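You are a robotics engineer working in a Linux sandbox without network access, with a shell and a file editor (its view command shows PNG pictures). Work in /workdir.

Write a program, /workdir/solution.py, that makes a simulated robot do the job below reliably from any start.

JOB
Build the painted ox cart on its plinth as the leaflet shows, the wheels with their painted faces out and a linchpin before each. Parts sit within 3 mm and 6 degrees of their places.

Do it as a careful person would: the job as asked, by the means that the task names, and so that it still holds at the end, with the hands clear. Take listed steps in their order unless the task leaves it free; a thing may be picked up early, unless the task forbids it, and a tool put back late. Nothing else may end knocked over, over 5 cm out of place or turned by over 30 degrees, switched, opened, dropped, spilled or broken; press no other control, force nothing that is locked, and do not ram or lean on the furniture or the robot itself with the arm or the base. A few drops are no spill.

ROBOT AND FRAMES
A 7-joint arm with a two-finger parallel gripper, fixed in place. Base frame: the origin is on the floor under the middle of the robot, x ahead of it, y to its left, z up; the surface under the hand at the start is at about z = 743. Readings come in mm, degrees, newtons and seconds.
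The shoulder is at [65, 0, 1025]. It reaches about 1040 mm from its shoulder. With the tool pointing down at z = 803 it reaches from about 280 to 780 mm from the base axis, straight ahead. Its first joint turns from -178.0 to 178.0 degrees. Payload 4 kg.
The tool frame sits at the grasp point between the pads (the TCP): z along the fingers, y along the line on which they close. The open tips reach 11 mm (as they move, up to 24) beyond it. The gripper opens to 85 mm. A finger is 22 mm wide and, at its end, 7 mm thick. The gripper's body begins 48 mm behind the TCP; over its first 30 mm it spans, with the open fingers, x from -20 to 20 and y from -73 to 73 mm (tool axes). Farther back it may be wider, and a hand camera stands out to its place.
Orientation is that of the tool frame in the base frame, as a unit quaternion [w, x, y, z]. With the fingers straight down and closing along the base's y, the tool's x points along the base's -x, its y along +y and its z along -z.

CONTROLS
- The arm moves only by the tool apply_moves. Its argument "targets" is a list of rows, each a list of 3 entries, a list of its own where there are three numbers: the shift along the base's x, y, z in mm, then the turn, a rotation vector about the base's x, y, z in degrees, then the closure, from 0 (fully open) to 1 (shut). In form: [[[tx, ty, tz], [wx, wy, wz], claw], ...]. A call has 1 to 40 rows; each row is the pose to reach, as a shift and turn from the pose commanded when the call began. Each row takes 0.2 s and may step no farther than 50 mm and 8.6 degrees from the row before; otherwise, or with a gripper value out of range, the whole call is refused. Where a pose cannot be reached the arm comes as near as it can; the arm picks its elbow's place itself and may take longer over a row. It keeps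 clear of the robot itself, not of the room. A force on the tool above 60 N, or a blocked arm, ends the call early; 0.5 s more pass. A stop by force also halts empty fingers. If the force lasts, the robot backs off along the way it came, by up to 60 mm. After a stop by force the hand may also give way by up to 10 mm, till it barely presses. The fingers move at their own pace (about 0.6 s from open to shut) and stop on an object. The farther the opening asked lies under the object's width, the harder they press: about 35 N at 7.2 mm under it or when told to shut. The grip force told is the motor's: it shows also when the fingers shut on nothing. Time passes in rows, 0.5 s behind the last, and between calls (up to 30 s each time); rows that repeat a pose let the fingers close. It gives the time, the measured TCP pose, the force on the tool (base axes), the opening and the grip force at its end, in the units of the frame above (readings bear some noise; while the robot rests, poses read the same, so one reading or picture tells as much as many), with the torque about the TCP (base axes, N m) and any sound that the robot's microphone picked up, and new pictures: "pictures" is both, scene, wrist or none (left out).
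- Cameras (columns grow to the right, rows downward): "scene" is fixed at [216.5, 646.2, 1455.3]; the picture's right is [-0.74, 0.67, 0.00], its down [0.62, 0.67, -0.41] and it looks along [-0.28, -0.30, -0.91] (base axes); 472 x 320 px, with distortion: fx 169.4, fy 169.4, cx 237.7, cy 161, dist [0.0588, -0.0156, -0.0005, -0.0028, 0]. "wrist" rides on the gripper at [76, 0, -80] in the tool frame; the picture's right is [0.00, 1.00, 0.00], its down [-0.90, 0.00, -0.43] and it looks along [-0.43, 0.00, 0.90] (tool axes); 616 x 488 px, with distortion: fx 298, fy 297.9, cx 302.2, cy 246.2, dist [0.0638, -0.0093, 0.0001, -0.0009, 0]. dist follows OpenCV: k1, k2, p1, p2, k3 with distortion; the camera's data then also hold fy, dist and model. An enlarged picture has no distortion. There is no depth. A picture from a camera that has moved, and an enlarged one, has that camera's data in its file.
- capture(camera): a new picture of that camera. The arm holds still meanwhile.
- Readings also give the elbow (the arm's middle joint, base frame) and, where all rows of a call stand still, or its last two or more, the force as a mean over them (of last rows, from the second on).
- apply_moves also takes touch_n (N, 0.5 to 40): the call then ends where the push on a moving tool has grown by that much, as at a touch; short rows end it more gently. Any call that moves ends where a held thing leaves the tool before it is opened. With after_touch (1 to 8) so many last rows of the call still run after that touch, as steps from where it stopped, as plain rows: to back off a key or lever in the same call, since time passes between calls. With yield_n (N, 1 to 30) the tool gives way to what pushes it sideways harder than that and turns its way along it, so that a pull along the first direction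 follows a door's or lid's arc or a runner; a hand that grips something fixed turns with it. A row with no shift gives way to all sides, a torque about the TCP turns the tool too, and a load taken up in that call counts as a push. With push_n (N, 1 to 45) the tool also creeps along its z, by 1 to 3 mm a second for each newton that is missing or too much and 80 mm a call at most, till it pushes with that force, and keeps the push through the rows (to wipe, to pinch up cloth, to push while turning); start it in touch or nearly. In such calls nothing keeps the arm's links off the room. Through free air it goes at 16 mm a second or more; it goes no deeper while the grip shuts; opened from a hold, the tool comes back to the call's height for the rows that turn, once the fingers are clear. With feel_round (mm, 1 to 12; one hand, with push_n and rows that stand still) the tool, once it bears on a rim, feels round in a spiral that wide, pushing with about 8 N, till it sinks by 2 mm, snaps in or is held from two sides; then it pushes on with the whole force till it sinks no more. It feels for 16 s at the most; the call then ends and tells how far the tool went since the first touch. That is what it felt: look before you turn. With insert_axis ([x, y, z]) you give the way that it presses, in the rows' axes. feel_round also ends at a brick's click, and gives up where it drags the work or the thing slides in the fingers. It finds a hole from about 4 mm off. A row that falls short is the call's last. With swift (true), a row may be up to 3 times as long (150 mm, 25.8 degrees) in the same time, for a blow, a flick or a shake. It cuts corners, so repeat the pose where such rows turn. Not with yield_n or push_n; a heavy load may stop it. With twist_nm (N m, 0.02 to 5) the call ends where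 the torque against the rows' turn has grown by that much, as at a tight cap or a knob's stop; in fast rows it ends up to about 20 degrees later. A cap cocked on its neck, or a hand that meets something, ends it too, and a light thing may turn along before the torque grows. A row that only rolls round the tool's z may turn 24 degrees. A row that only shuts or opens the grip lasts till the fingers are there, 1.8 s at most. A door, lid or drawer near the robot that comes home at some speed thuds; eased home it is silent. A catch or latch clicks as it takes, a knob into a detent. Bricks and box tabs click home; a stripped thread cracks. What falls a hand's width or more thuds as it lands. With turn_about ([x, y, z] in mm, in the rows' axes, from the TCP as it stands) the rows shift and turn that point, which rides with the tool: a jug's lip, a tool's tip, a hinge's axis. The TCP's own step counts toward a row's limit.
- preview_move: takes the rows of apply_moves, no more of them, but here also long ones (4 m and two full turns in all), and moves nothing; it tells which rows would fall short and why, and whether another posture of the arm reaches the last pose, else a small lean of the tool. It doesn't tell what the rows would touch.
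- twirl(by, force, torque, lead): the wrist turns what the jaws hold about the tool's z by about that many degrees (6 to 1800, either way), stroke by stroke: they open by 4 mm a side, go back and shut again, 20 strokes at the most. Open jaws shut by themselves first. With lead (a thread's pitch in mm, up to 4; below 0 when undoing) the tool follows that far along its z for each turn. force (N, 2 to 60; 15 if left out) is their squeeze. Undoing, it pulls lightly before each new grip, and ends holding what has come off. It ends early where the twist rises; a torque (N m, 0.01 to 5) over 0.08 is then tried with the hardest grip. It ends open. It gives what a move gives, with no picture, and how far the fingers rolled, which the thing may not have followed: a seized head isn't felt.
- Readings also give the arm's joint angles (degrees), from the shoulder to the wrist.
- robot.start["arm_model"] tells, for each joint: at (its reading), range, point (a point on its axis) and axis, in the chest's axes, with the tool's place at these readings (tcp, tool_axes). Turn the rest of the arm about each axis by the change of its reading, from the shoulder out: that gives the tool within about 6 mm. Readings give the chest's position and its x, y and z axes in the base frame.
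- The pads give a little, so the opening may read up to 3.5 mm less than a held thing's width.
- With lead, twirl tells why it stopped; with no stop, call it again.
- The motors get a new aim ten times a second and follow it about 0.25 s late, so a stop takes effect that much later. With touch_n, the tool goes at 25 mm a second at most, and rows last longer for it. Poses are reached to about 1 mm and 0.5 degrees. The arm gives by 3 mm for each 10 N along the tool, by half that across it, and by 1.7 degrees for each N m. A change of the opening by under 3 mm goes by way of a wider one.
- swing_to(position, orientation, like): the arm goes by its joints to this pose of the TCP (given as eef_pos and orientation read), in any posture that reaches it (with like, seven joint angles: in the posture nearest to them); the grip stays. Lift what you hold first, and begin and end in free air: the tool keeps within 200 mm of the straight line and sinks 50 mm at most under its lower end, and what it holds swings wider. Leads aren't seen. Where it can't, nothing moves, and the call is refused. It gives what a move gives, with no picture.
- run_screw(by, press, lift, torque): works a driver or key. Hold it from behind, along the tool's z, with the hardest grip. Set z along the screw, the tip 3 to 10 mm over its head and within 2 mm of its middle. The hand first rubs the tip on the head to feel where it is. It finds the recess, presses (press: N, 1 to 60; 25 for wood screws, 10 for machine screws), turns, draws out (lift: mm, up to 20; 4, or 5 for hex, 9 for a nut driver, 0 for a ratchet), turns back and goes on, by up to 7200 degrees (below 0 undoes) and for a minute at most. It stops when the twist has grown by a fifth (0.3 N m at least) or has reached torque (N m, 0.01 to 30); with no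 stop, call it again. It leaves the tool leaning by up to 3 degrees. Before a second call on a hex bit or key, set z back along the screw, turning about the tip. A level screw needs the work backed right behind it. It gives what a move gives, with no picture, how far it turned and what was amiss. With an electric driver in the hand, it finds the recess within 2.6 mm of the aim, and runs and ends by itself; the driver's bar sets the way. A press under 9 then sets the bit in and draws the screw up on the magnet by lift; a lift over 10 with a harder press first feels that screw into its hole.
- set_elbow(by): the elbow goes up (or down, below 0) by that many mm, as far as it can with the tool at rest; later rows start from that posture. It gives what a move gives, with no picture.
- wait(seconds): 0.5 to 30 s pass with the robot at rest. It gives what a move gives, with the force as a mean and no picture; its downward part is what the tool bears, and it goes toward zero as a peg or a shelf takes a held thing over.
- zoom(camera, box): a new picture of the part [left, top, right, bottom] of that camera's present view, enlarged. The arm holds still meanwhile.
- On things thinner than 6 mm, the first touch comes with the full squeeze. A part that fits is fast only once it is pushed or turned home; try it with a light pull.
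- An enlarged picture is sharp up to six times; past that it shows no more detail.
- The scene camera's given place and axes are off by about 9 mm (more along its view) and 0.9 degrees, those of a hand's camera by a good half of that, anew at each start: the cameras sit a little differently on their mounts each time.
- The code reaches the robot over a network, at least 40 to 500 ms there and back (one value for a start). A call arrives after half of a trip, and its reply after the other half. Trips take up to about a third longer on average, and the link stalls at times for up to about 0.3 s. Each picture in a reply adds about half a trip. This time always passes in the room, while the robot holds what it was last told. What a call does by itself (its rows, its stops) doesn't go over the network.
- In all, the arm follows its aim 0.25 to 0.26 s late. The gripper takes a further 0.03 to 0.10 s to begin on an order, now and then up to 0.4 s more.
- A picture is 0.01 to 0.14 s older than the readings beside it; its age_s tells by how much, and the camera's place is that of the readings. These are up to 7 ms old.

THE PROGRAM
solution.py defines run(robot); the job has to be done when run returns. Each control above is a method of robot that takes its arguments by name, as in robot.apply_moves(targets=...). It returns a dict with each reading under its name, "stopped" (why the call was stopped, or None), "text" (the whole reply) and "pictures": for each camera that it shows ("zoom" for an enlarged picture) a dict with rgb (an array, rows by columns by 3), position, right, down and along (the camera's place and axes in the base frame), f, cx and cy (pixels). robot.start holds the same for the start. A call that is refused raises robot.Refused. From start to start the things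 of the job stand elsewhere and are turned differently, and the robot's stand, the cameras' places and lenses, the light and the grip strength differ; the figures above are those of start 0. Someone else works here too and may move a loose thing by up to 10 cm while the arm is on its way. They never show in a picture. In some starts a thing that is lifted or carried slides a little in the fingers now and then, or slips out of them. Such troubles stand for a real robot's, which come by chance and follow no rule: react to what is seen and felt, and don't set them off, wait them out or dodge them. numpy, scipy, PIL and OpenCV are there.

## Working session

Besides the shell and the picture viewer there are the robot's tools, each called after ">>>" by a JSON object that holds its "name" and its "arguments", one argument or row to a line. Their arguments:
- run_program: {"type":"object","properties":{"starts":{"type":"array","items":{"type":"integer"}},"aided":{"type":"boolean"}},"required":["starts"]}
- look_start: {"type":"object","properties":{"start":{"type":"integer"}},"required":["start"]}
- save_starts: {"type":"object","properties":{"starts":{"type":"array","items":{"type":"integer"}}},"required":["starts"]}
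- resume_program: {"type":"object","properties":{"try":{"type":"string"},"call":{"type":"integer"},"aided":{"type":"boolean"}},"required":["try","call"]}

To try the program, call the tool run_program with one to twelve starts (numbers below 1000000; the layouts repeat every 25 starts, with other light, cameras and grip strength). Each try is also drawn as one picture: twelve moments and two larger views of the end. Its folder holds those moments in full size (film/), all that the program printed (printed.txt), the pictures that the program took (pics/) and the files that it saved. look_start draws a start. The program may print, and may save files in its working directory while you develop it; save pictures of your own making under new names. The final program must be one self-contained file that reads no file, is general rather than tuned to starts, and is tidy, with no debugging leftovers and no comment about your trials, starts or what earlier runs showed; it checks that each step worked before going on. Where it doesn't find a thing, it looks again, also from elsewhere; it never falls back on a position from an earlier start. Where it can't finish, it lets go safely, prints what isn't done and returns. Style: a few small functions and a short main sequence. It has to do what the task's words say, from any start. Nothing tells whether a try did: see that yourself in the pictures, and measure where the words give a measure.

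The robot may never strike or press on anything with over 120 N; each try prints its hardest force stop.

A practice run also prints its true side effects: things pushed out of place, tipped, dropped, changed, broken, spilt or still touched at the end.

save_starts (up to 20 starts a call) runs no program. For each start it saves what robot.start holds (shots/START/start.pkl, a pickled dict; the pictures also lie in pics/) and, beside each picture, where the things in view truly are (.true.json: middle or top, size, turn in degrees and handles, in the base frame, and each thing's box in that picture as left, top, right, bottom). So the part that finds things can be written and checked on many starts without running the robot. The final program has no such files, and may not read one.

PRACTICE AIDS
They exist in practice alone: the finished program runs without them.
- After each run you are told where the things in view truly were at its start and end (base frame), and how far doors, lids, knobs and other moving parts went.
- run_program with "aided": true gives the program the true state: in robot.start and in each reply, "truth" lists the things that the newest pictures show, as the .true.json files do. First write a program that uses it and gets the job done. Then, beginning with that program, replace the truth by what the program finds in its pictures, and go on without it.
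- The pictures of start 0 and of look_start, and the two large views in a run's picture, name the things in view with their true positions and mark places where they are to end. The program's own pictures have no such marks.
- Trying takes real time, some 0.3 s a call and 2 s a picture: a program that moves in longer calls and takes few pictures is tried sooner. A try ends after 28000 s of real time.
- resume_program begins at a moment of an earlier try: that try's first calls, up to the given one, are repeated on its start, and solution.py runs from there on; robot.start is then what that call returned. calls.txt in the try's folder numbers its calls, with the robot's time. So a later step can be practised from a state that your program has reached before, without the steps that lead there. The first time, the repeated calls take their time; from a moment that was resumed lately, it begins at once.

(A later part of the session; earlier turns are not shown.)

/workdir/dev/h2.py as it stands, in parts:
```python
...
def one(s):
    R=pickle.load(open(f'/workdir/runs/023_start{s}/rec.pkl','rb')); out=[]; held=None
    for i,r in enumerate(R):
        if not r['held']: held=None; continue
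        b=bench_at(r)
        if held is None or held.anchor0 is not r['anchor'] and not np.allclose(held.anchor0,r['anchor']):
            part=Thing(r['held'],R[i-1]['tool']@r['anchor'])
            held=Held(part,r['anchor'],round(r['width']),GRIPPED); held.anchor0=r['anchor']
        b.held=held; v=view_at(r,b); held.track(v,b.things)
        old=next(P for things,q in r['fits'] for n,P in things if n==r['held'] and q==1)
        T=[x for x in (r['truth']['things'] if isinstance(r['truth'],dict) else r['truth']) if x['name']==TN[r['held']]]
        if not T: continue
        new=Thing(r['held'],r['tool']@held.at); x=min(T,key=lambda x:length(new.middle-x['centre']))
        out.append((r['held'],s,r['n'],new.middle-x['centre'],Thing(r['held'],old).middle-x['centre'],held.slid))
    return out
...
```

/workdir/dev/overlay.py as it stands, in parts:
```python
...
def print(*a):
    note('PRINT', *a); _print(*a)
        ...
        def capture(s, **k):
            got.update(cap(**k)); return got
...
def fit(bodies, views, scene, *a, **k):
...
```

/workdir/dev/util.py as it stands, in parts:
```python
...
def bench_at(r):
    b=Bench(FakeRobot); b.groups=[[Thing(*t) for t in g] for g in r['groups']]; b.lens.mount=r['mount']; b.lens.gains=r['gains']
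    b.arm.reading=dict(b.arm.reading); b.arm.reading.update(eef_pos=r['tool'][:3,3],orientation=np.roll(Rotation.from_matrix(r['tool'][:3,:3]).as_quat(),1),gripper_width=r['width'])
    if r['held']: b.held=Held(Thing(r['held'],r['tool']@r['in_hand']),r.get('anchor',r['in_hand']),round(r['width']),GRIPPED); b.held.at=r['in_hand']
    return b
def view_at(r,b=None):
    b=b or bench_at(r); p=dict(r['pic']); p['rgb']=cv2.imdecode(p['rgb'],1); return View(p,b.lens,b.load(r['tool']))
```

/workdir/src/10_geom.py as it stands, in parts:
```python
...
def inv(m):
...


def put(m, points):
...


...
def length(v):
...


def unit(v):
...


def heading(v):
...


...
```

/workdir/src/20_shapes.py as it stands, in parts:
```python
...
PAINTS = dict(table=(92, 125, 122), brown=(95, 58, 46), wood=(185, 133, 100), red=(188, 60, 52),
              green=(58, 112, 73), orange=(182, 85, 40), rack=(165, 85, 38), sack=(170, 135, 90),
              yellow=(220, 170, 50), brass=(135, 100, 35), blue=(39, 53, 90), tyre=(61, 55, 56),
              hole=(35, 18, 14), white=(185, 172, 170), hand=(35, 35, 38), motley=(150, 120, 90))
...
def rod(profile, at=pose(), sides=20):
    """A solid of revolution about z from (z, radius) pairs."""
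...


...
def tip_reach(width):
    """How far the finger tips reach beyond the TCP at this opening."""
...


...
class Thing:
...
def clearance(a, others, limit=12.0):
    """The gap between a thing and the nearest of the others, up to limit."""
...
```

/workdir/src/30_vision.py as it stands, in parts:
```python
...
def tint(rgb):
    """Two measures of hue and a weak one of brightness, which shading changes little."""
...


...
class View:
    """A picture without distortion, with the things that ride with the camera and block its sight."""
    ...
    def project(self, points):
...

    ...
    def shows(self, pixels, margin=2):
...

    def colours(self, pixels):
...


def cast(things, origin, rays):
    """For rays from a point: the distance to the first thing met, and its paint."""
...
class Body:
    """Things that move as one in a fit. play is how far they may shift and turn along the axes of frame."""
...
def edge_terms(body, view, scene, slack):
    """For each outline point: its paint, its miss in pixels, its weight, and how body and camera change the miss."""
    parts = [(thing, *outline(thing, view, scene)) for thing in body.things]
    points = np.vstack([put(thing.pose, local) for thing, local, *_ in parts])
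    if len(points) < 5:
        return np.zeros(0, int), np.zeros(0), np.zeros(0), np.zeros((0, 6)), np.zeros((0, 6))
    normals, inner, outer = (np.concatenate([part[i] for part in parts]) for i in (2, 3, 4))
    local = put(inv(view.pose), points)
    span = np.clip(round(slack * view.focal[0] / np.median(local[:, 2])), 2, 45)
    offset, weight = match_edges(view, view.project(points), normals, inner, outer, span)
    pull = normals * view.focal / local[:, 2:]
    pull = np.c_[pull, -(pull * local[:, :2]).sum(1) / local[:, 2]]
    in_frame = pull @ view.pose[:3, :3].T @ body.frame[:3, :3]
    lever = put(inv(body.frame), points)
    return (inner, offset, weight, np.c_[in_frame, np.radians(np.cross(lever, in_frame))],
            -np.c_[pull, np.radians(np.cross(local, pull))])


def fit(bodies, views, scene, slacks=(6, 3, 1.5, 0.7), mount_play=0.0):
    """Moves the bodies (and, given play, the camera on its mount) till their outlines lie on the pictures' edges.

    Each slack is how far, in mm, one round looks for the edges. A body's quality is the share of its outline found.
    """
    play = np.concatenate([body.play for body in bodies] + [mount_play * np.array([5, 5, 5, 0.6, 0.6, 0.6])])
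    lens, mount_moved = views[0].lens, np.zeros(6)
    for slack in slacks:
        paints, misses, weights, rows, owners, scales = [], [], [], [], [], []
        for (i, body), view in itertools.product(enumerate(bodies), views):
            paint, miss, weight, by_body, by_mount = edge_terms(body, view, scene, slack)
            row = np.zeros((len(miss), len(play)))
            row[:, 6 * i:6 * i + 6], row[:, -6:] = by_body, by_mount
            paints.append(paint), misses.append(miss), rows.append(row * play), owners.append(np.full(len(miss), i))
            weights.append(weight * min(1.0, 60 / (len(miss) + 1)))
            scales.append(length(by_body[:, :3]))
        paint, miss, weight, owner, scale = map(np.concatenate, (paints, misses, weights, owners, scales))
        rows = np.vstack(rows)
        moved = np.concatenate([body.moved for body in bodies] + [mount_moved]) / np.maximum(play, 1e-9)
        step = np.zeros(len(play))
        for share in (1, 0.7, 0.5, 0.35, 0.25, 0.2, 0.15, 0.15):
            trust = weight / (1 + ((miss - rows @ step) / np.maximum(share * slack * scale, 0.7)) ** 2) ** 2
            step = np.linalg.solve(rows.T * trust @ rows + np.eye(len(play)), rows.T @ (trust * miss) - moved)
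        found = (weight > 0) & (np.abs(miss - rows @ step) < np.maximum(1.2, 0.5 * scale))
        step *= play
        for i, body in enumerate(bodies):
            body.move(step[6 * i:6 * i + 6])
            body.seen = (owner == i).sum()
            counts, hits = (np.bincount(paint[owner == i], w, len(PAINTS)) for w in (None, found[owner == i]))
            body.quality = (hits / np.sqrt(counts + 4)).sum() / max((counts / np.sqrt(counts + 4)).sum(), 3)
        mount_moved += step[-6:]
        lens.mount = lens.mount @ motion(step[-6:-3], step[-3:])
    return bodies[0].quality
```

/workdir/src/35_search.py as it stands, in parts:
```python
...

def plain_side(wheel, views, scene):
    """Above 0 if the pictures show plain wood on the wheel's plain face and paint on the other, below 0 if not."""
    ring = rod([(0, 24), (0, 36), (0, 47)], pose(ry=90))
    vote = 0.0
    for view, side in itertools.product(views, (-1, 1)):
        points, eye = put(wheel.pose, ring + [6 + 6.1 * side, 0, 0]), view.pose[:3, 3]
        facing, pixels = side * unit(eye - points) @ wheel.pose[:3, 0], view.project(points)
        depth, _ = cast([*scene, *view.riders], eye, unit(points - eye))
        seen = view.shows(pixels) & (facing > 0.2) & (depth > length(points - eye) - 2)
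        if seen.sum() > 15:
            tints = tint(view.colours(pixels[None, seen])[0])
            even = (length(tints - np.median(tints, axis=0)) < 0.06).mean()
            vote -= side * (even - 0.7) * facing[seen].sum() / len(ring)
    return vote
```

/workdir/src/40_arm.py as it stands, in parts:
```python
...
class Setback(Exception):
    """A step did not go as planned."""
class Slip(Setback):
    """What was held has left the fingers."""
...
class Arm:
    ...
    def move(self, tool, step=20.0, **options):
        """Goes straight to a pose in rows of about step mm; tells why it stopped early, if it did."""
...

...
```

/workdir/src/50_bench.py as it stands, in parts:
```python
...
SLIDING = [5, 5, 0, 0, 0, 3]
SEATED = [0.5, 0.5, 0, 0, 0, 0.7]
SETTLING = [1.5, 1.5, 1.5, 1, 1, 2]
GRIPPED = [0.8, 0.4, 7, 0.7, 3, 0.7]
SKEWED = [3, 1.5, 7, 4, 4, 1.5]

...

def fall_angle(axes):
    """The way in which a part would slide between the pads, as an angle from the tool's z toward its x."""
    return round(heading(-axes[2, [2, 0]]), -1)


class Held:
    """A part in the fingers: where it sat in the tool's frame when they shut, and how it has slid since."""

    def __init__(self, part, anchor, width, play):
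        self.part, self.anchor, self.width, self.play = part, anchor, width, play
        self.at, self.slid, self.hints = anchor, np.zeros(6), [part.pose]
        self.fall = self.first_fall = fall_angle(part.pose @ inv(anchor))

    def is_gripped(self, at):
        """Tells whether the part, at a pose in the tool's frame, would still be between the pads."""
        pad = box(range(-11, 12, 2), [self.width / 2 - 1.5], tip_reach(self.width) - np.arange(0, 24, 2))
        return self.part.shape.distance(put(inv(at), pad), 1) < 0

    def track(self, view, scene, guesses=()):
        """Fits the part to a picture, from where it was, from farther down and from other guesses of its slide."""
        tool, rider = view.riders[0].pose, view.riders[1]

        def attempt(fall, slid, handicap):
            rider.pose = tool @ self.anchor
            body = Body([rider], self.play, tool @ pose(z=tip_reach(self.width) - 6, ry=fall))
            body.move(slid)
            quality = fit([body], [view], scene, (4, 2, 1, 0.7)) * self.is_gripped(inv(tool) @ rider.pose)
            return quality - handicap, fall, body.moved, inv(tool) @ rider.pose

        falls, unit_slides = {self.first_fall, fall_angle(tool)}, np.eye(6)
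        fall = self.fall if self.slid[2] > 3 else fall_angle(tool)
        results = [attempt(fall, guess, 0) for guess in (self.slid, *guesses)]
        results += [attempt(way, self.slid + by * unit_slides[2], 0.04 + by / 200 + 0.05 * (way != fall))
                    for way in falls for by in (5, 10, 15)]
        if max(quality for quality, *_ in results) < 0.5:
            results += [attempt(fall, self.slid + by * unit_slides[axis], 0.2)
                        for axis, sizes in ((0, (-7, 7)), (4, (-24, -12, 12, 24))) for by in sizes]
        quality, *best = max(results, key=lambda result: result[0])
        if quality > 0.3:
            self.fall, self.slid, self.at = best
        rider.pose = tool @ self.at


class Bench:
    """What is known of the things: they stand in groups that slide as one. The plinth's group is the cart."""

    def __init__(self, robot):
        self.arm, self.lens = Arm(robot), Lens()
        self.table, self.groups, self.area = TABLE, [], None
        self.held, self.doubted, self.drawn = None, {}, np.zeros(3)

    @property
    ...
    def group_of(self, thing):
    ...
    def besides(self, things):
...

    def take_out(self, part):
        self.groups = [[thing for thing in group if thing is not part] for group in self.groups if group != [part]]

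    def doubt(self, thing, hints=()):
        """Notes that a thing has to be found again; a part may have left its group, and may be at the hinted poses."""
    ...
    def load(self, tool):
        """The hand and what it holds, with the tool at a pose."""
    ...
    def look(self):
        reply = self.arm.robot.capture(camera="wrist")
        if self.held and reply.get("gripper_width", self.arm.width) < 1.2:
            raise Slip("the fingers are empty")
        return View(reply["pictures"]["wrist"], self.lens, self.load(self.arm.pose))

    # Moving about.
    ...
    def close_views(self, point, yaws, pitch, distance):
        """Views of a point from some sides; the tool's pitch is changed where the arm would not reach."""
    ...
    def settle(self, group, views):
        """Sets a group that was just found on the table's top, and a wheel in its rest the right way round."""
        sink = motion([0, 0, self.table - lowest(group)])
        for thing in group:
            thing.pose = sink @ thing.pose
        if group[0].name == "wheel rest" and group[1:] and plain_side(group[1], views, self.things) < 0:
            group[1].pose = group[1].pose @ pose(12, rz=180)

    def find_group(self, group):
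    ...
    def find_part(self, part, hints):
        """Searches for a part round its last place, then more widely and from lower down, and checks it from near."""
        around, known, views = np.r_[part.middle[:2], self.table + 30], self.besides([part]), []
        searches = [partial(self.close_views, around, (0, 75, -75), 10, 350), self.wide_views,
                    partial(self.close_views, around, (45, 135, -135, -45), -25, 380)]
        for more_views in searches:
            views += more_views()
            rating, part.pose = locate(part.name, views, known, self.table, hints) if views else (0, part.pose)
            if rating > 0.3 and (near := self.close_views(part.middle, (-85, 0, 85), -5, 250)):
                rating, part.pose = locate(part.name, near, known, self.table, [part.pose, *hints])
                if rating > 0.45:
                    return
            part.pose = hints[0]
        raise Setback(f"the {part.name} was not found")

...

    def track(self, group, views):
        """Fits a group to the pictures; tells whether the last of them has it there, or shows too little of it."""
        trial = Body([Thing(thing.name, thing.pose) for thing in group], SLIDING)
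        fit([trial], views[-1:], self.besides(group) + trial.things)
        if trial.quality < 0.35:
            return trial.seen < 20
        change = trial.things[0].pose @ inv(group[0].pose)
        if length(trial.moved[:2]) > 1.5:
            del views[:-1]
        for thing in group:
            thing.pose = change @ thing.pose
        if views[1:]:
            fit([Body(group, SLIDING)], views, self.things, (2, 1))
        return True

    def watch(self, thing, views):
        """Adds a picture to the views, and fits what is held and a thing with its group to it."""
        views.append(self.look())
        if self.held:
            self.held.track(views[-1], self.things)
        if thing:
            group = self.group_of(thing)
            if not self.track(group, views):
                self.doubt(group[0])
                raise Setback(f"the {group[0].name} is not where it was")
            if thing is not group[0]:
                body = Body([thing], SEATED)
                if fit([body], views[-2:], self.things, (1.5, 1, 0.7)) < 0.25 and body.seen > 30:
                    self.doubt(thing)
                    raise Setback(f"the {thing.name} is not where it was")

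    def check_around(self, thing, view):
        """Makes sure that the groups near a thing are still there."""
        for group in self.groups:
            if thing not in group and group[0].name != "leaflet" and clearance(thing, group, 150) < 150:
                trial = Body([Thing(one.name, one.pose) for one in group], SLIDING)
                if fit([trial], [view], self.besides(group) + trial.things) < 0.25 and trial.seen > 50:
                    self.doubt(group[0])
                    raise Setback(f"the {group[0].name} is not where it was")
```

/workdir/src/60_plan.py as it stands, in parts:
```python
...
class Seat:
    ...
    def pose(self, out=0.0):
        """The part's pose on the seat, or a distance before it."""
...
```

```bash
cd /workdir/dev && sed -i "s/old=next(P for things,q in r\['fits'\] for n,P in things if n==r\['held'\] and q==1)/old=next((P for things,q in r['fits'] for n,P in things if n==r['held'] and q==1),r['tool']@r['in_hand'])/" h2.py && time python h2.py
```

```text
yoke        old 10 xy [0.8 1.4 1.5 1.5] z [0.5 1.2 1.7 1.9]
yoke        new 10 xy [0.8 1.  1.  1.1] z [0.3 0.9 1.6 1.8]
stake       old 154 xy [1.  1.7 2.1 3.4] z [1.1 2.1 2.6 3.9]
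stake       new 154 xy [0.9 1.5 1.9 2.7] z [1.3 2.4 2.9 3.7]
      0 76 [-2.6  0.1  0.3] [-3.3  0.9 -0.8] [-0.2  0.9  0.4 -0.3  0.6  0.3]
long board  old 81 xy [0.9 1.8 3.1 5.1] z [ 1.3  5.  18.  23.4]
long board  new 81 xy [0.8 1.5 1.9 2.3] z [ 1.5  5.7 17.  22.9]
      2 94 [-0.8  0.4  8.3] [-1.7  0.4 -0.4] [ 0.  -0.  -2.6  0.3 -0.1 -0.1]
      3 96 [-0.1 -1.   5.4] [ 0.2 -0.6  3.3] [ 0.1  0.4 -4.2 -0.  -0.7  0.3]
      3 97 [-0.7 -1.4  5.4] [-0.3 -1.1  3.6] [ 0.1  0.4 -5.1 -0.   0.   0.7]
      3 98 [-1.1 -0.6  5.7] [-0.7 -0.1  3.4] [ 0.1  0.4 -5.1 -0.1  0.5  1.1]
      4 112 [0.8 1.4 4.2] [2.1 2.4 3.4] [ 0.3 -0.4 -4.  -0.7  2.9 -0.6]
      4 114 [ 1.1  1.6 11.1] [-0.5  1.9  0.1] [ -0.3  -0.2 -11.   -0.7   1.4  -0.6]
      12 92 [ 1.1  1.4 -5.6] [ 0.6  0.7 -5.5] [-0.   0.2  6.6  0.9 -0.5  0.3]
      15 209 [-0.3 -0.7  4.6] [-0.5 -0.7  4.4] [-0.2  0.3 -3.1  0.1  0.6 -0. ]
      15 210 [0.3 0.1 4.9] [0.5 0.1 5.1] [-0.   0.3 -3.9  0.1  0.4  0.2]
      15 211 [0.5 0.1 4.9] [0.4 0.  5. ] [-0.2  0.2 -3.9  0.1  0.7  0.1]
      15 215 [ 0.3  0.1 13.9] [ 0.8  0.1 15.3] [ 0.5 -0.   8.6 -0.5  1.1 -0.1]
      15 216 [ 0.3 -1.1 21.6] [ 0.5 -1.2 22.1] [ 0.1  0.1 -0.  -0.8  0.8  0.3]
      15 217 [ 0.6 -1.1 22.9] [ 0.6 -1.  23.4] [-0.1  0.1 -1.1 -0.9 -0.2  0.4]
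      16 85 [ 1.5 -1.2  4.3] [ 0.1 -1.6  1.5] [ 0.1  0.9 -3.7  0.5  2.7 -0.1]
      16 87 [ 0.9 -0.7  7.3] [ 1.  -0.6  8.5] [ 0.1  0.4 -6.6 -0.1  0.7  0.3]
      16 91 [-1.1 -1.   7.4] [ 0.  -1.1  3.2] [ 0.4  0.9 -7.  -0.6 -0.8  0. ]
      16 93 [-0.8 -0.7  5.7] [-0.2 -1.3  1.3] [ 0.7  0.2 -5.   0.  -1.   0.4]
short board old 72 xy [0.8 1.4 1.6 2.3] z [0.6 2.8 4.2 6.3]
short board new 72 xy [0.7 1.2 1.7 2.4] z [0.8 4.1 5.3 5.4]
      3 118 [0.  0.3 4.2] [ 1.  -0.3  1.3] [ 0.   0.6 -3.4 -0.2  0.3  0.3]
      3 119 [-0.4  1.1  4.1] [0.8 0.1 0.3] [-0.1  0.1 -3.9 -0.1 -0.1 -0. ]
      3 120 [-0.4  0.7  5.4] [-0.9  0.8  6.3] [ 0.   0.5 -4.6 -0.3  0.6  0.2]
      4 119 [-0.1 -0.7  5.4] [-1.5  0.5 -3.1] [ 0.3  0.3 -4.8 -0.   0.9  0.4]
      15 232 [-0.1  0.3  4.1] [ 0.  -0.1  2.8] [-0.3 -0.1 -2.5 -0.  -0.5 -0.1]
      15 233 [-0.7 -0.2  4.4] [-0.5 -1.2  1.6] [-0.4 -0.2 -3.2 -0.1 -1.2 -0.4]
      16 99 [-0.3 -1.5  5.1] [-1.2 -0.6  0.9] [ 0.3  0.5 -3.3  0.   1.1  0.9]
      16 103 [-0.3  0.9  4.8] [ 0.  -0.6  0.3] [-0.4 -0.2 -4.3 -0.1 -0.7 -0.4]
wheel       old 92 xy [0.9 1.6 5.8 6. ] z [ 0.7  2.4  6.8 15.8]
wheel       new 92 xy [0.9 1.6 5.7 5.8] z [ 0.7  2.5  8.6 15.7]
      1 49 [2.  0.7 6.3] [2.  0.6 6.1] [ 0.2 -0.1 -5.5  0.1  2.2 -0.1]
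      15 124 [-1.3  5.6  0.5] [-1.3  5.7  0.5] [-0.   0.4  0.3 -0.5 -0.3  0.7]
      15 125 [ 0.3  5.6 10. ] [ 0.4  5.8 10.4] [ 0.1  0.1 -2.5 -0.1  0.9  0.2]
      15 126 [ 1.3  5.7 15.7] [ 1.3  5.9 15.8] [ 0.2  0.3 -7.8 -0.1  1.8  0.3]
      15 144 [ 0.8 -0.1  8.3] [-0.1 -0.8 -0.5] [-0.   0.1  1.7 -0.3  0.   0.2]
axle        old 52 xy [0.8 1.4 1.8 1.9] z [0.3 0.8 1.  1.1]
axle        new 52 xy [0.8 1.3 1.4 1.5] z [0.3 0.8 0.9 1.1]
pole        old 47 xy [1.  1.6 1.7 1.8] z [0.7 2.9 4.  5.1]
pole        new 47 xy [0.9 1.6 1.8 1.9] z [0.6 2.8 3.8 5.3]
      12 23 [ 1.3  0.4 -5.3] [ 1.2  0.3 -5.1] [-0.   0.9  4.6  0.1  1.9  0.5]
linchpin    old 105 xy [1.2 2.6 3.  4.9] z [0.7 3.1 3.9 4. ]
linchpin    new 105 xy [0.8 2.1 5.  6.9] z [0.6 2.8 4.6 5.3]
      3 58 [ 2.1 -1.5  0.6] [ 2.1 -1.6  0.7] [-0.1  0.6 -0.5  0.3  0.1  0.2]
      4 52 [ 3.1 -3.9  0.5] [ 1.1 -1.8  0.2] [-0.1  0.1 -3.7 -0.   0.2  0.1]
      4 74 [ 0.1 -0.8 -5.1] [ 0.  -0.7 -4. ] [ 0.   0.3  4.1  0.1 -0.2  0.2]
      5 49 [ 1.3 -2.3  0.8] [ 0.6 -0.9  0.6] [ 0.1 -0.7  3.9  0.3  0.  -0.4]
      5 50 [ 2.4 -1.8  1.5] [ 2.  -1.5  1.3] [ 0.2 -0.2  3.8  0.1  0.1 -0.2]
      8 54 [-0.1  0.4  4. ] [-0.7  1.8 -1.5] [ 0.4  0.1 -4.7  0.1  0.4  0. ]
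      8 56 [0.6 0.4 4.3] [-0.5  2.6 -2.2] [ 0.2 -0.1 -4.9 -0.1 -0.2 -0. ]
      13 45 [-0.7  3.6  0.5] [ 0.5 -0.5  0.7] [ 0.   0.2  4.4 -0.1 -0.2 -0.1]
      13 46 [-1.5  3.8  0.2] [ 0.1 -1.   0.3] [ 0.   0.1  4.6 -0.  -0.2 -0.1]
      13 52 [-5.3  3.9  0.6] [-3.4  2.8  1.2] [-0.5  0.  -6.3  0.  -0.2 -0.1]
      13 67 [-0.5  0.3  5.3] [ 1.6 -1.2 -1.8] [ 0.2  0.3 -5.8  0.3 -0.4  0.1]
      16 47 [-2.2 -6.5  0.4] [ 0.   0.  -0.3] [-0.4 -0.3 -6.3  0.   0.2 -0.3]
      16 54 [0.  0.8 4.6] [ 0.1 -2.5  0.2] [-0.   0.4 -3.9  0.2  0.8  0.1]
      17 49 [-2.   3.9 -0. ] [-2.3  4.3 -3.6] [ 0.  -0.1  5.   0.  -0.2  0. ]
bed         old 66 xy [0.7 1.2 1.3 1.4] z [0.2 0.6 0.7 0.8]
bed         new 66 xy [0.8 1.3 2.3 2.4] z [0.2 0.7 1.7 3. ]
real	0m59.924s
user	1m52.529s
sys	0m0.257s
```

```bash
cd /workdir && python - <<'E'
p='/workdir/src/50_bench.py'; s=open(p).read()
a=s.index('def fall_angle'); b=s.index('class Bench:')
s=s[:a]+'''class Held:
    """A part in the fingers: where it sat in the tool's frame when they shut, and how it has slid since."""

    def __init__(self, part, anchor, width, play):
        self.part, self.anchor, self.width, self.play = part, anchor, width, np.array(play)
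        self.at, self.slid, self.hints = anchor, np.zeros(6), [part.pose]

    def track(self, view, scene, guesses=()):
        """Fits the part to a picture: as it was gripped, slid down between the pads, and as otherwise guessed."""
        tool, rider = view.riders[0].pose, view.riders[1]
        downward = tool @ pose(z=tip_reach(self.width) - 6, ry=heading(-tool[2, [2, 0]]))
        sideways, _, down, _, pivot, _ = np.eye(6)

        def attempt(slid, handicap, loose=6):
            rider.pose = tool @ self.anchor
            body = Body([rider], self.play + loose * down, downward)
            body.move(slid)
            quality = fit([body], [view], scene, (4, 2, 1, 0.7))
            return quality - handicap - max(-body.moved[2] - 1, 0) / 15, body.moved, inv(tool) @ rider.pose

        results = [attempt(self.slid * (1 - down), 0.03 * (self.slid[2] > 3), 0)]
        results += [attempt(guess, 0.02) for guess in (self.slid, *guesses)]
        results += [attempt(self.slid + by * down, 0.04 + by / 200) for by in (5, 10, 15)]
        if max(quality for quality, *_ in results) < 0.5:
            jolts = [7 * sideways, 12 * pivot, 24 * pivot]
            results += [attempt(self.slid + side * jolt, 0.2) for jolt in jolts for side in (1, -1)]
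        quality, slid, at = max(results, key=lambda result: result[0])
        if quality > 0.3:
            self.slid, self.at = slid, at
        rider.pose = tool @ self.at


'''+s[b:]
s=s.replace('GRIPPED = [0.8, 0.4, 7, 0.7, 3, 0.7]','GRIPPED = [0.8, 0.4, 0.8, 0.7, 3, 0.7]').replace('SKEWED = [3, 1.5, 7, 4, 4, 1.5]','SKEWED = [3, 1.5, 3, 4, 4, 1.5]')
open(p,'w').write(s)
E
cd dev && time python h2.py
```

```text
yoke        old 10 xy [0.8 1.4 1.5 1.5] z [0.5 1.2 1.7 1.9]
yoke        new 10 xy [0.8 1.  1.  1. ] z [0.4 1.8 1.8 1.8]
stake       old 154 xy [1.  1.7 2.1 3.4] z [1.1 2.1 2.6 3.9]
stake       new 154 xy [1.  1.7 2.  2.7] z [0.6 1.5 2.4 2.6]
      0 76 [-2.7  0.2  0.3] [-3.3  0.9 -0.8] [-0.3  0.9  0.4 -0.3  0.6  0.3]
long board  old 81 xy [0.9 1.8 3.1 5.1] z [ 1.3  5.  18.  23.4]
long board  new 81 xy [0.7 1.3 1.6 2.2] z [ 1.   2.2 17.5 22.8]
      2 93 [2.2 0.5 7.5] [-1.2  0.6 -0.3] [ 0.   0.  -2.2 -0.  -0.1 -0.2]
      15 215 [ 0.3  0.1 14.4] [ 0.8  0.1 15.3] [ 0.5 -0.1  8.1 -0.5  1.3 -0.2]
      15 216 [ 0.3 -1.1 22. ] [ 0.5 -1.2 22.1] [ 0.1  0.2 -0.4 -0.8  0.9  0.2]
      15 217 [ 0.6 -1.1 22.8] [ 0.6 -1.  23.4] [-0.1  0.1 -1.  -1.  -0.3  0.4]
short board old 72 xy [0.8 1.4 1.6 2.3] z [0.6 2.8 4.2 6.3]
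short board new 72 xy [0.7 1.2 1.5 2.3] z [0.8 1.7 3.1 4. ]
wheel       old 92 xy [0.9 1.6 5.8 6. ] z [ 0.7  2.4  6.8 15.8]
wheel       new 92 xy [1.  1.6 5.6 5.8] z [0.5 1.2 6.8 7.9]
      15 124 [-1.2  5.7  0.7] [-1.3  5.7  0.5] [-0.   0.4  0.2 -0.4 -0.2  0.7]
      15 125 [0.1 5.6 7.5] [ 0.4  5.8 10.4] [ 0.   0.2 -0.1 -0.1  0.6  0.3]
      15 126 [0.2 5.8 7.9] [ 1.3  5.9 15.8] [ 0.1  0.  -0.  -0.1  0.7  0.2]
      15 144 [ 0.6 -0.6  6.6] [-0.1 -0.8 -0.5] [-0.   0.2  3.4 -0.5 -0.3  0. ]
axle        old 52 xy [0.8 1.4 1.8 1.9] z [0.3 0.8 1.  1.1]
axle        new 52 xy [0.8 1.3 1.4 1.5] z [0.4 0.8 0.9 1. ]
pole        old 47 xy [1.  1.6 1.7 1.8] z [0.7 2.9 4.  5.1]
pole        new 47 xy [0.9 1.7 1.9 2. ] z [0.7 2.3 3.4 5. ]
      12 23 [ 1.4  0.5 -5. ] [ 1.2  0.3 -5.1] [-0.   0.9  4.4  0.1  1.8  0.5]
linchpin    old 105 xy [1.2 2.6 3.  4.9] z [0.7 3.1 3.9 4. ]
linchpin    new 105 xy [0.8 1.4 2.1 2.4] z [0.6 2.1 4.2 5.1]
      1 61 [ 1.6 -1.  -4.8] [ 1.6 -0.9 -3. ] [-0.   0.1  3.5 -0.   2.5  0.1]
      4 72 [ 1.1 -1.8 -4.3] [ 1.1 -2.  -3.8] [0.8 0.3 3.4 0.1 3.2 0.1]
      4 74 [ 0.1 -0.8 -5.1] [ 0.  -0.7 -4. ] [ 0.   0.3  4.2  0.1 -0.2  0.2]
bed         old 66 xy [0.7 1.2 1.3 1.4] z [0.2 0.6 0.7 0.8]
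bed         new 66 xy [0.8 1.2 2.3 2.4] z [0.3 0.7 1.7 3. ]
real	1m8.406s
user	2m11.887s
sys	0m0.252s
```

```bash
cd /workdir && python - <<'E'
p='/workdir/src/30_vision.py'; s=open(p).read()
s=s.replace('''"""For each outline point: its paint, its miss in pixels, its weight, and how body and camera change the miss."""''','''"""For each outline point: its sort, its miss in pixels, its weight, and how body and camera change the miss."""''')
s=s.replace('''    return (inner, offset, weight, np.c_[in_frame, np.radians(np.cross(lever, in_frame))],
''','''    sorts = 4 * inner + np.int32(np.round(heading(normals.T) / 90) % 4)
    return (sorts, offset, weight, np.c_[in_frame, np.radians(np.cross(lever, in_frame))],
''')
s=s.replace('''    Each slack is how far, in mm, one round looks for the edges. A body's quality is the share of its outline found.
''','''    Each slack is how far, in mm, one round looks for the edges. A body's quality is the share of its outline found;
    edges of a rare sort, by paint and direction, count for more.
''')
s=s.replace("paints, misses, weights, rows, owners, scales = [], [], [], [], [], []","sorts, misses, weights, rows, owners, scales = [], [], [], [], [], []")
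s=s.replace("paint, miss, weight, by_body, by_mount = edge_terms","sort, miss, weight, by_body, by_mount = edge_terms")
s=s.replace("paints.append(paint), misses","sorts.append(sort), misses")
s=s.replace("paint, miss, weight, owner, scale = map(np.concatenate, (paints, misses","sort, miss, weight, owner, scale = map(np.concatenate, (sorts, misses")
s=s.replace("np.bincount(paint[owner == i], w, len(PAINTS))","np.bincount(sort[owner == i], w)")
open(p,'w').write(s)
E
cd dev && time python h2.py
```

```text
yoke        old 10 xy [0.8 1.4 1.5 1.5] z [0.5 1.2 1.7 1.9]
yoke        new 10 xy [0.8 1.  1.  1. ] z [0.5 1.8 1.8 1.8]
stake       old 154 xy [1.  1.7 2.1 3.4] z [1.1 2.1 2.6 3.9]
stake       new 154 xy [1.  1.7 2.  2.7] z [0.6 1.5 2.4 2.6]
      0 76 [-2.7  0.2  0.3] [-3.3  0.9 -0.8] [-0.3  0.9  0.4 -0.3  0.6  0.3]
long board  old 81 xy [0.9 1.8 3.1 5.1] z [ 1.3  5.  18.  23.4]
long board  new 81 xy [0.7 1.3 1.5 1.7] z [ 0.9  2.3 17.5 22.8]
      15 215 [ 0.3  0.1 14.4] [ 0.8  0.1 15.3] [ 0.5 -0.1  8.1 -0.5  1.3 -0.2]
      15 216 [ 0.3 -1.1 22. ] [ 0.5 -1.2 22.1] [ 0.1  0.2 -0.4 -0.8  0.9  0.2]
      15 217 [ 0.6 -1.1 22.8] [ 0.6 -1.  23.4] [-0.1  0.1 -1.  -1.  -0.3  0.4]
short board old 72 xy [0.8 1.4 1.6 2.3] z [0.6 2.8 4.2 6.3]
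short board new 72 xy [0.7 1.2 1.5 2.3] z [0.8 1.7 3.1 4. ]
wheel       old 92 xy [0.9 1.6 5.8 6. ] z [ 0.7  2.4  6.8 15.8]
wheel       new 92 xy [0.9 1.6 5.5 6.2] z [0.5 1.2 2.6 6.6]
      15 124 [-1.2  5.7  0.7] [-1.3  5.7  0.5] [-0.   0.4  0.2 -0.4 -0.2  0.7]
      15 125 [-0.7  5.4 -0. ] [ 0.4  5.8 10.4] [-0.   0.2  7.4 -0.3 -0.2  0.3]
      15 126 [1.9 5.9 3.1] [ 1.3  5.9 15.8] [ 0.2  0.1  4.9 -0.1  2.2  0.3]
      15 144 [ 0.6 -0.6  6.6] [-0.1 -0.8 -0.5] [-0.   0.2  3.4 -0.5 -0.3  0. ]
axle        old 52 xy [0.8 1.4 1.8 1.9] z [0.3 0.8 1.  1.1]
axle        new 52 xy [0.8 1.3 1.4 1.5] z [0.4 0.8 0.9 1. ]
pole        old 47 xy [1.  1.6 1.7 1.8] z [0.7 2.9 4.  5.1]
pole        new 47 xy [0.9 1.7 1.9 2. ] z [0.7 2.3 3.4 5. ]
      12 23 [ 1.4  0.5 -5. ] [ 1.2  0.3 -5.1] [-0.   0.9  4.4  0.1  1.8  0.5]
linchpin    old 105 xy [1.2 2.6 3.  4.9] z [0.7 3.1 3.9 4. ]
linchpin    new 105 xy [0.8 1.4 2.1 2.4] z [0.6 2.1 4.2 5.1]
      1 61 [ 1.6 -1.  -4.8] [ 1.6 -0.9 -3. ] [-0.   0.1  3.5 -0.   2.5  0.1]
      4 72 [ 1.1 -1.8 -4.3] [ 1.1 -2.  -3.8] [0.8 0.3 3.4 0.1 3.2 0.1]
      4 74 [ 0.1 -0.8 -5.1] [ 0.  -0.7 -4. ] [ 0.   0.3  4.2  0.1 -0.2  0.2]
bed         old 66 xy [0.7 1.2 1.3 1.4] z [0.2 0.6 0.7 0.8]
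bed         new 66 xy [0.8 1.2 2.3 2.5] z [0.3 0.7 1.8 3. ]
      17 27 [ 2.1 -1.4  1.8] [0.2 0.6 0.6] [ 0.2  0.2  1.9  0.   1.  -0.1]
real	1m15.855s
user	2m24.906s
sys	0m0.291s
```

```bash
cd /workdir && python - <<'E'
p='/workdir/src/35_search.py'; s=open(p).read()
a=s.index('def plain_side')
s=s[:a]+'''def faces_right(wheel, views, scene):
    """Tells whether the pictures show the wheel's painted face, which is less orange, where its pose has it."""
    ring, vote = rod([(0, 24), (0, 33), (0, 42)], pose(ry=90)), 0.0
    for view, side in itertools.product(views, (-1, 1)):
        points, eye = put(wheel.pose, ring + [6 + 6.2 * side, 0, 0]), view.pose[:3, 3]
        facing, pixels = side * unit(eye - points) @ wheel.pose[:3, 0], view.project(points)
        depth, _ = cast([*scene, *view.riders], eye, unit(points - eye))
        seen = view.shows(pixels) & (facing > 0.15) & (depth > length(points - eye) - 2)
        vote += side * (0.2 - tint(view.colours(pixels[None])[0])[seen, 0]).sum()
    return vote >= 0


'''
open(p,'w').write(s)

p='/workdir/src/50_bench.py'; s=open(p).read()
s=s.replace("for by in (5, 10, 15)]\n        if max","for by in (5, 10, 15, 21)]\n        if max")
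s=s.replace('''        self.at, self.slid, self.hints = anchor, np.zeros(6), [part.pose]
''','''        self.at, self.slid, self.hints = anchor, np.zeros(6), [part.pose]
        self.targets, self.setbacks = [], 0
''')
s=s.replace('''        self.held, self.doubted, self.drawn = None, {}, np.zeros(3)
''','''        self.held, self.doubted, self.mounted, self.drawn = None, {}, {}, np.zeros(3)
''')
s=s.replace('''    def take_out(self, part):
''','''    def take_out(self, part):
        self.mounted.pop(part, None)
''')
s=s.replace('''        reply = self.arm.robot.capture(camera="wrist")
        if self.held and reply.get("gripper_width", self.arm.width) < 1.2:
            raise Slip("the fingers are empty")
        return View(reply["pictures"]["wrist"], self.lens, self.load(self.arm.pose))
''','''        if self.held and self.arm.width < 1.2:
            raise Slip("the fingers are empty")
        return View(self.arm.robot.capture(camera="wrist")["pictures"]["wrist"], self.lens, self.load(self.arm.pose))
''')
s=s.replace('''        if group[0].name == "wheel rest" and group[1:] and plain_side(group[1], views, self.things) < 0:
            group[1].pose = group[1].pose @ pose(12, rz=180)
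''','''        if group[-1].name == "wheel":
            self.check_faces(group[-1], views + self.close_views(group[-1].middle, (60, -60), -10, 280))

    def check_faces(self, wheel, views):
        if not faces_right(wheel, views, self.things):
            wheel.pose = wheel.pose @ pose(12, rz=180)
''')
s=s.replace('''                if rating > 0.45:
                    return
''','''                if rating > 0.45:
                    return self.check_faces(part, near) if part.name == "wheel" else None
''')
a=s.index('    def track(self, group'); b=s.index('        if trial.quality < 0.35:')
s=s[:a]+'''    def trial_fit(self, group, view):
        """A body of copies of a group's things, fitted to a picture; if they fit badly, from farther off too."""
        trials = []
        for slacks in ((6, 3, 1.5, 0.7), (24, 12, 6, 3, 1.5, 0.7)):
            trials.append(Body([Thing(thing.name, thing.pose) for thing in group], np.multiply(SLIDING, slacks[0] / 6)))
            if fit(trials[-1:], [view], self.besides(group) + trials[-1].things, slacks) > 0.75:
                break
        return trials[-1] if trials[-1].quality > trials[0].quality + 0.08 and trials[-1].seen > 80 else trials[0]

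    def track(self, group, views):
        """Fits a group to the pictures; tells whether the last of them has it there, or shows too little of it."""
        trial = self.trial_fit(group, views[-1])
'''+s[b:]
a=s.index('        if thing:\n'); 
s=s[:a]+'''        if thing:
            group = self.group_of(thing)
            if not self.track(group, views):
                self.miss(group[0])
            if thing is not group[0]:
                body = Body([thing], SEATED)
                if fit([body], views[-2:], self.things, (1.5, 1, 0.7)) < 0.25 and body.seen > 30:
                    self.miss(group[0] if thing in self.mounted else thing)

    def check_around(self, thing, view):
        """Makes sure that the groups near a thing are still there."""
        for group in self.groups:
            if thing not in group and group[0].name != "leaflet" and clearance(thing, group, 150) < 150:
                trial = self.trial_fit(group, view)
                if trial.quality < 0.25 and trial.seen > 50 or length(trial.moved[:2]) > 8:
                    self.miss(group[0])

    def miss(self, thing):
        self.doubt(thing)
        raise Setback(f"the {thing.name} is not where it was")


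'''
open(p,'w').write(s)
E
cat > dev/q2.py <<'E'
from util import *
from multiprocessing import Pool
def one(s):
    R=pickle.load(open(f'/workdir/runs/023_start{s}/rec.pkl','rb')); out=[]
    for r in R[9:]:
        if not r['fits'] or r['n']%2 and s not in (17,3,8): continue
        b=bench_at(r); v=view_at(r,b); names=[th[0][0] for th,q in r['fits']]
        if r['held']:
            P=next((P for things,q in r['fits'] for n,P in things if n==r['held'] and q==1),None)
            if P is not None: v.riders[1].pose=P
        for g in b.groups:
            if g[0].name in names and g[0].name not in r['doubted']:
                t=b.trial_fit(g,v); out.append((g[0].name,len(g),s,r['n'],t.quality,t.seen,t.moved,t.play[0]>6))
    return out
A=sum(Pool(2).map(one,[17,3,8,0,1,15]),[])
for n in sorted({x[0] for x in A}):
    a=sorted([x for x in A if x[0]==n and x[5]>=20],key=lambda x:x[4]); print(n,len(a),'median %.2f'%a[len(a)//2][4],' '.join('%.2f(%d/%d n%d)'%(x[4],x[2],x[3],x[5]) for x in a[:7]))
for x in A:
    if x[7] or length(x[6][:2])>4: print(x)
E
cd dev; time python q2.py
```

```text
axle 12 median 0.93 0.87(3/11 n252) 0.88(8/17 n237) 0.91(1/10 n137) 0.91(3/10 n178) 0.91(8/13 n87) 0.92(8/10 n129) 0.93(8/16 n132)
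bed 26 median 0.86 0.72(1/18 n213) 0.74(17/16 n192) 0.75(3/10 n121) 0.77(8/24 n263) 0.81(0/18 n149) 0.82(15/58 n429) 0.82(0/10 n90)
board rack 75 median 0.89 0.66(17/52 n344) 0.73(17/38 n139) 0.77(8/103 n84) 0.79(0/92 n404) 0.80(3/80 n423) 0.80(3/101 n707) 0.81(1/84 n136)
linchpin 32 median 0.94 0.78(17/53 n56) 0.78(17/38 n39) 0.79(0/38 n30) 0.81(15/172 n55) 0.81(17/52 n28) 0.82(0/54 n29) 0.84(15/178 n37)
plinth 424 median 0.81 0.45(3/86 n373) 0.46(17/44 n556) 0.47(8/10 n176) 0.47(1/64 n689) 0.49(3/85 n369) 0.58(15/98 n309) 0.58(3/72 n283)
pole 15 median 1.00 0.53(1/18 n141) 0.54(3/10 n176) 0.58(1/10 n166) 0.61(0/10 n49) 0.96(8/16 n165) 1.00(17/16 n178) 1.00(17/17 n218)
stake rack 64 median 0.87 0.72(1/58 n111) 0.73(15/224 n217) 0.74(17/60 n402) 0.75(17/61 n491) 0.75(15/122 n329) 0.78(3/67 n430) 0.79(8/65 n373)
tin 8 median 0.55 0.52(1/96 n49) 0.53(0/98 n42) 0.54(0/116 n69) 0.54(17/114 n66) 0.55(3/125 n85) 0.56(17/90 n77) 0.57(8/124 n71)
wheel 3 median 0.94 0.89(15/140 n86) 0.94(3/46 n102) 0.95(3/47 n125)
wheel rest 80 median 0.92 0.69(3/74 n53) 0.72(15/122 n172) 0.77(17/10 n214) 0.77(8/70 n92) 0.79(0/48 n47) 0.80(15/114 n198) 0.81(3/18 n45)
yoke 26 median 1.00 0.76(0/116 n93) 0.81(0/98 n29) 0.87(3/126 n129) 0.92(15/122 n68) 0.95(8/121 n81) 0.96(8/124 n83) 0.96(1/18 n82)
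('plinth', 5, 17, 37, np.float64(0.9365688058637481), np.int64(304), array([-1.01,  4.46,  0.  ,  0.  ,  0.  ,  0.67]), np.False_)
('plinth', 14, 17, 98, np.float64(0.980103404932504), np.int64(279), array([ 5.  ,  1.4 ,  0.  ,  0.  ,  0.  , -0.62]), np.False_)
('plinth', 16, 17, 113, np.float64(0.9598809648268701), np.int64(361), array([-6.07, -8.1 ,  0.  ,  0.  ,  0.  ,  0.06]), np.True_)
('plinth', 16, 17, 114, np.float64(0.6077724044977973), np.int64(583), array([-5.22, -8.29,  0.  ,  0.  ,  0.  ,  0.39]), np.True_)
('plinth', 16, 17, 116, np.float64(0.9165819008636876), np.int64(484), array([-6.33, -6.65,  0.  ,  0.  ,  0.  ,  0.08]), np.True_)
('plinth', 16, 17, 117, np.float64(0.8533438032891698), np.int64(577), array([-6.31, -7.34,  0.  ,  0.  ,  0.  , -0.11]), np.True_)
('plinth', 16, 17, 118, np.float64(0.8847323425449926), np.int64(559), array([-6.42, -7.24,  0.  ,  0.  ,  0.  , -0.05]), np.True_)
('plinth', 16, 17, 119, np.float64(0.9019710469360498), np.int64(541), array([-6.26, -7.12,  0.  ,  0.  ,  0.  , -0.05]), np.True_)
('plinth', 16, 17, 120, np.float64(0.926918209274449), np.int64(549), array([-6.65, -6.89,  0.  ,  0.  ,  0.  , -0.02]), np.True_)
('plinth', 16, 17, 121, np.float64(0.9275321784008985), np.int64(541), array([-6.32, -7.21,  0.  ,  0.  ,  0.  , -0.06]), np.True_)
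('plinth', 16, 17, 122, np.float64(0.8734447291893909), np.int64(564), array([-6.34, -6.88,  0.  ,  0.  ,  0.  , -0.02]), np.True_)
('plinth', 16, 17, 123, np.float64(0.9014454762534669), np.int64(531), array([-6.22, -6.8 ,  0.  ,  0.  ,  0.  ,  0.02]), np.True_)
('plinth', 16, 17, 124, np.float64(0.9473460360470043), np.int64(481), array([-6.68, -7.21,  0.  ,  0.  ,  0.  , -0.05]), np.True_)
('plinth', 16, 17, 125, np.float64(0.7664809023421165), np.int64(529), array([-6.58, -7.5 ,  0.  ,  0.  ,  0.  , -0.01]), np.True_)
('plinth', 16, 17, 126, np.float64(0.9286489154884056), np.int64(520), array([-6.28, -6.48,  0.  ,  0.  ,  0.  , -0.14]), np.True_)
('plinth', 16, 17, 127, np.float64(0.9052809915395542), np.int64(523), array([-5.98, -6.45,  0.  ,  0.  ,  0.  , -0.  ]), np.True_)
('plinth', 16, 17, 128, np.float64(0.9159291820809367), np.int64(542), array([-6.06, -6.9 ,  0.  ,  0.  ,  0.  , -0.06]), np.True_)
('plinth', 16, 17, 129, np.float64(0.9322379373046733), np.int64(539), array([-5.77, -6.39,  0.  ,  0.  ,  0.  ,  0.04]), np.True_)
('plinth', 16, 17, 130, np.float64(0.8962602270362172), np.int64(528), array([-6.28, -6.51,  0.  ,  0.  ,  0.  , -0.04]), np.True_)
('plinth', 16, 17, 131, np.float64(0.8820719829409646), np.int64(544), array([-5.46, -6.01,  0.  ,  0.  ,  0.  ,  0.01]), np.False_)
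('plinth', 1, 3, 16, np.float64(0.8793772414030395), np.int64(262), array([-0.14,  0.23,  0.  ,  0.  ,  0.  , -0.05]), np.True_)
('plinth', 14, 3, 109, np.float64(0.9909992003033249), np.int64(266), array([ 6.86,  2.68,  0.  ,  0.  ,  0.  , -0.57]), np.False_)
('wheel rest', 1, 3, 110, np.float64(1.0), np.int64(18), array([-0.06, -4.79,  0.  ,  0.  ,  0.  , -0.06]), np.False_)
('plinth', 16, 3, 124, np.float64(1.0), np.int64(334), array([-6.8 , -9.47,  0.  ,  0.  ,  0.  ,  0.18]), np.True_)
('tin', 1, 3, 125, np.float64(0.5502379202631894), np.int64(85), array([-1.66, -4.59,  0.  ,  0.  ,  0.  , -0.6 ]), np.False_)
('plinth', 16, 3, 128, np.float64(0.9029845116512223), np.int64(313), array([-8.29, -8.42,  0.  ,  0.  ,  0.  ,  0.02]), np.True_)
('plinth', 16, 3, 129, np.float64(0.8260041232264207), np.int64(449), array([-8.67, -9.59,  0.  ,  0.  ,  0.  ,  0.02]), np.True_)
('plinth', 1, 8, 10, np.float64(0.46831700044958174), np.int64(176), array([-23.31,  20.34,   0.  ,   0.  ,   0.  ,  -1.51]), np.True_)
('plinth', 14, 8, 105, np.float64(0.9816098661581909), np.int64(273), array([ 6.12,  6.35,  0.  ,  0.  ,  0.  , -0.21]), np.True_)
('plinth', 14, 8, 108, np.float64(0.7956082637333781), np.int64(1023), array([ 6.48,  6.2 ,  0.  ,  0.  ,  0.  , -0.03]), np.True_)
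('plinth', 14, 8, 109, np.float64(0.7889883586839441), np.int64(1019), array([5.23, 5.69, 0.  , 0.  , 0.  , 0.02]), np.False_)
('plinth', 16, 8, 120, np.float64(0.9684896925313147), np.int64(341), array([-14.39, -10.81,   0.  ,   0.  ,   0.  ,   0.1 ]), np.True_)
('plinth', 16, 8, 121, np.float64(0.895697101175596), np.int64(117), array([-12.24, -11.8 ,   0.  ,   0.  ,   0.  ,  -0.2 ]), np.True_)
('plinth', 3, 15, 32, np.float64(0.7698079010029043), np.int64(199), array([ 0.23, -0.41,  0.  ,  0.  ,  0.  ,  0.08]), np.True_)
real	1m32.743s
user	2m52.151s
sys	0m1.079s
```

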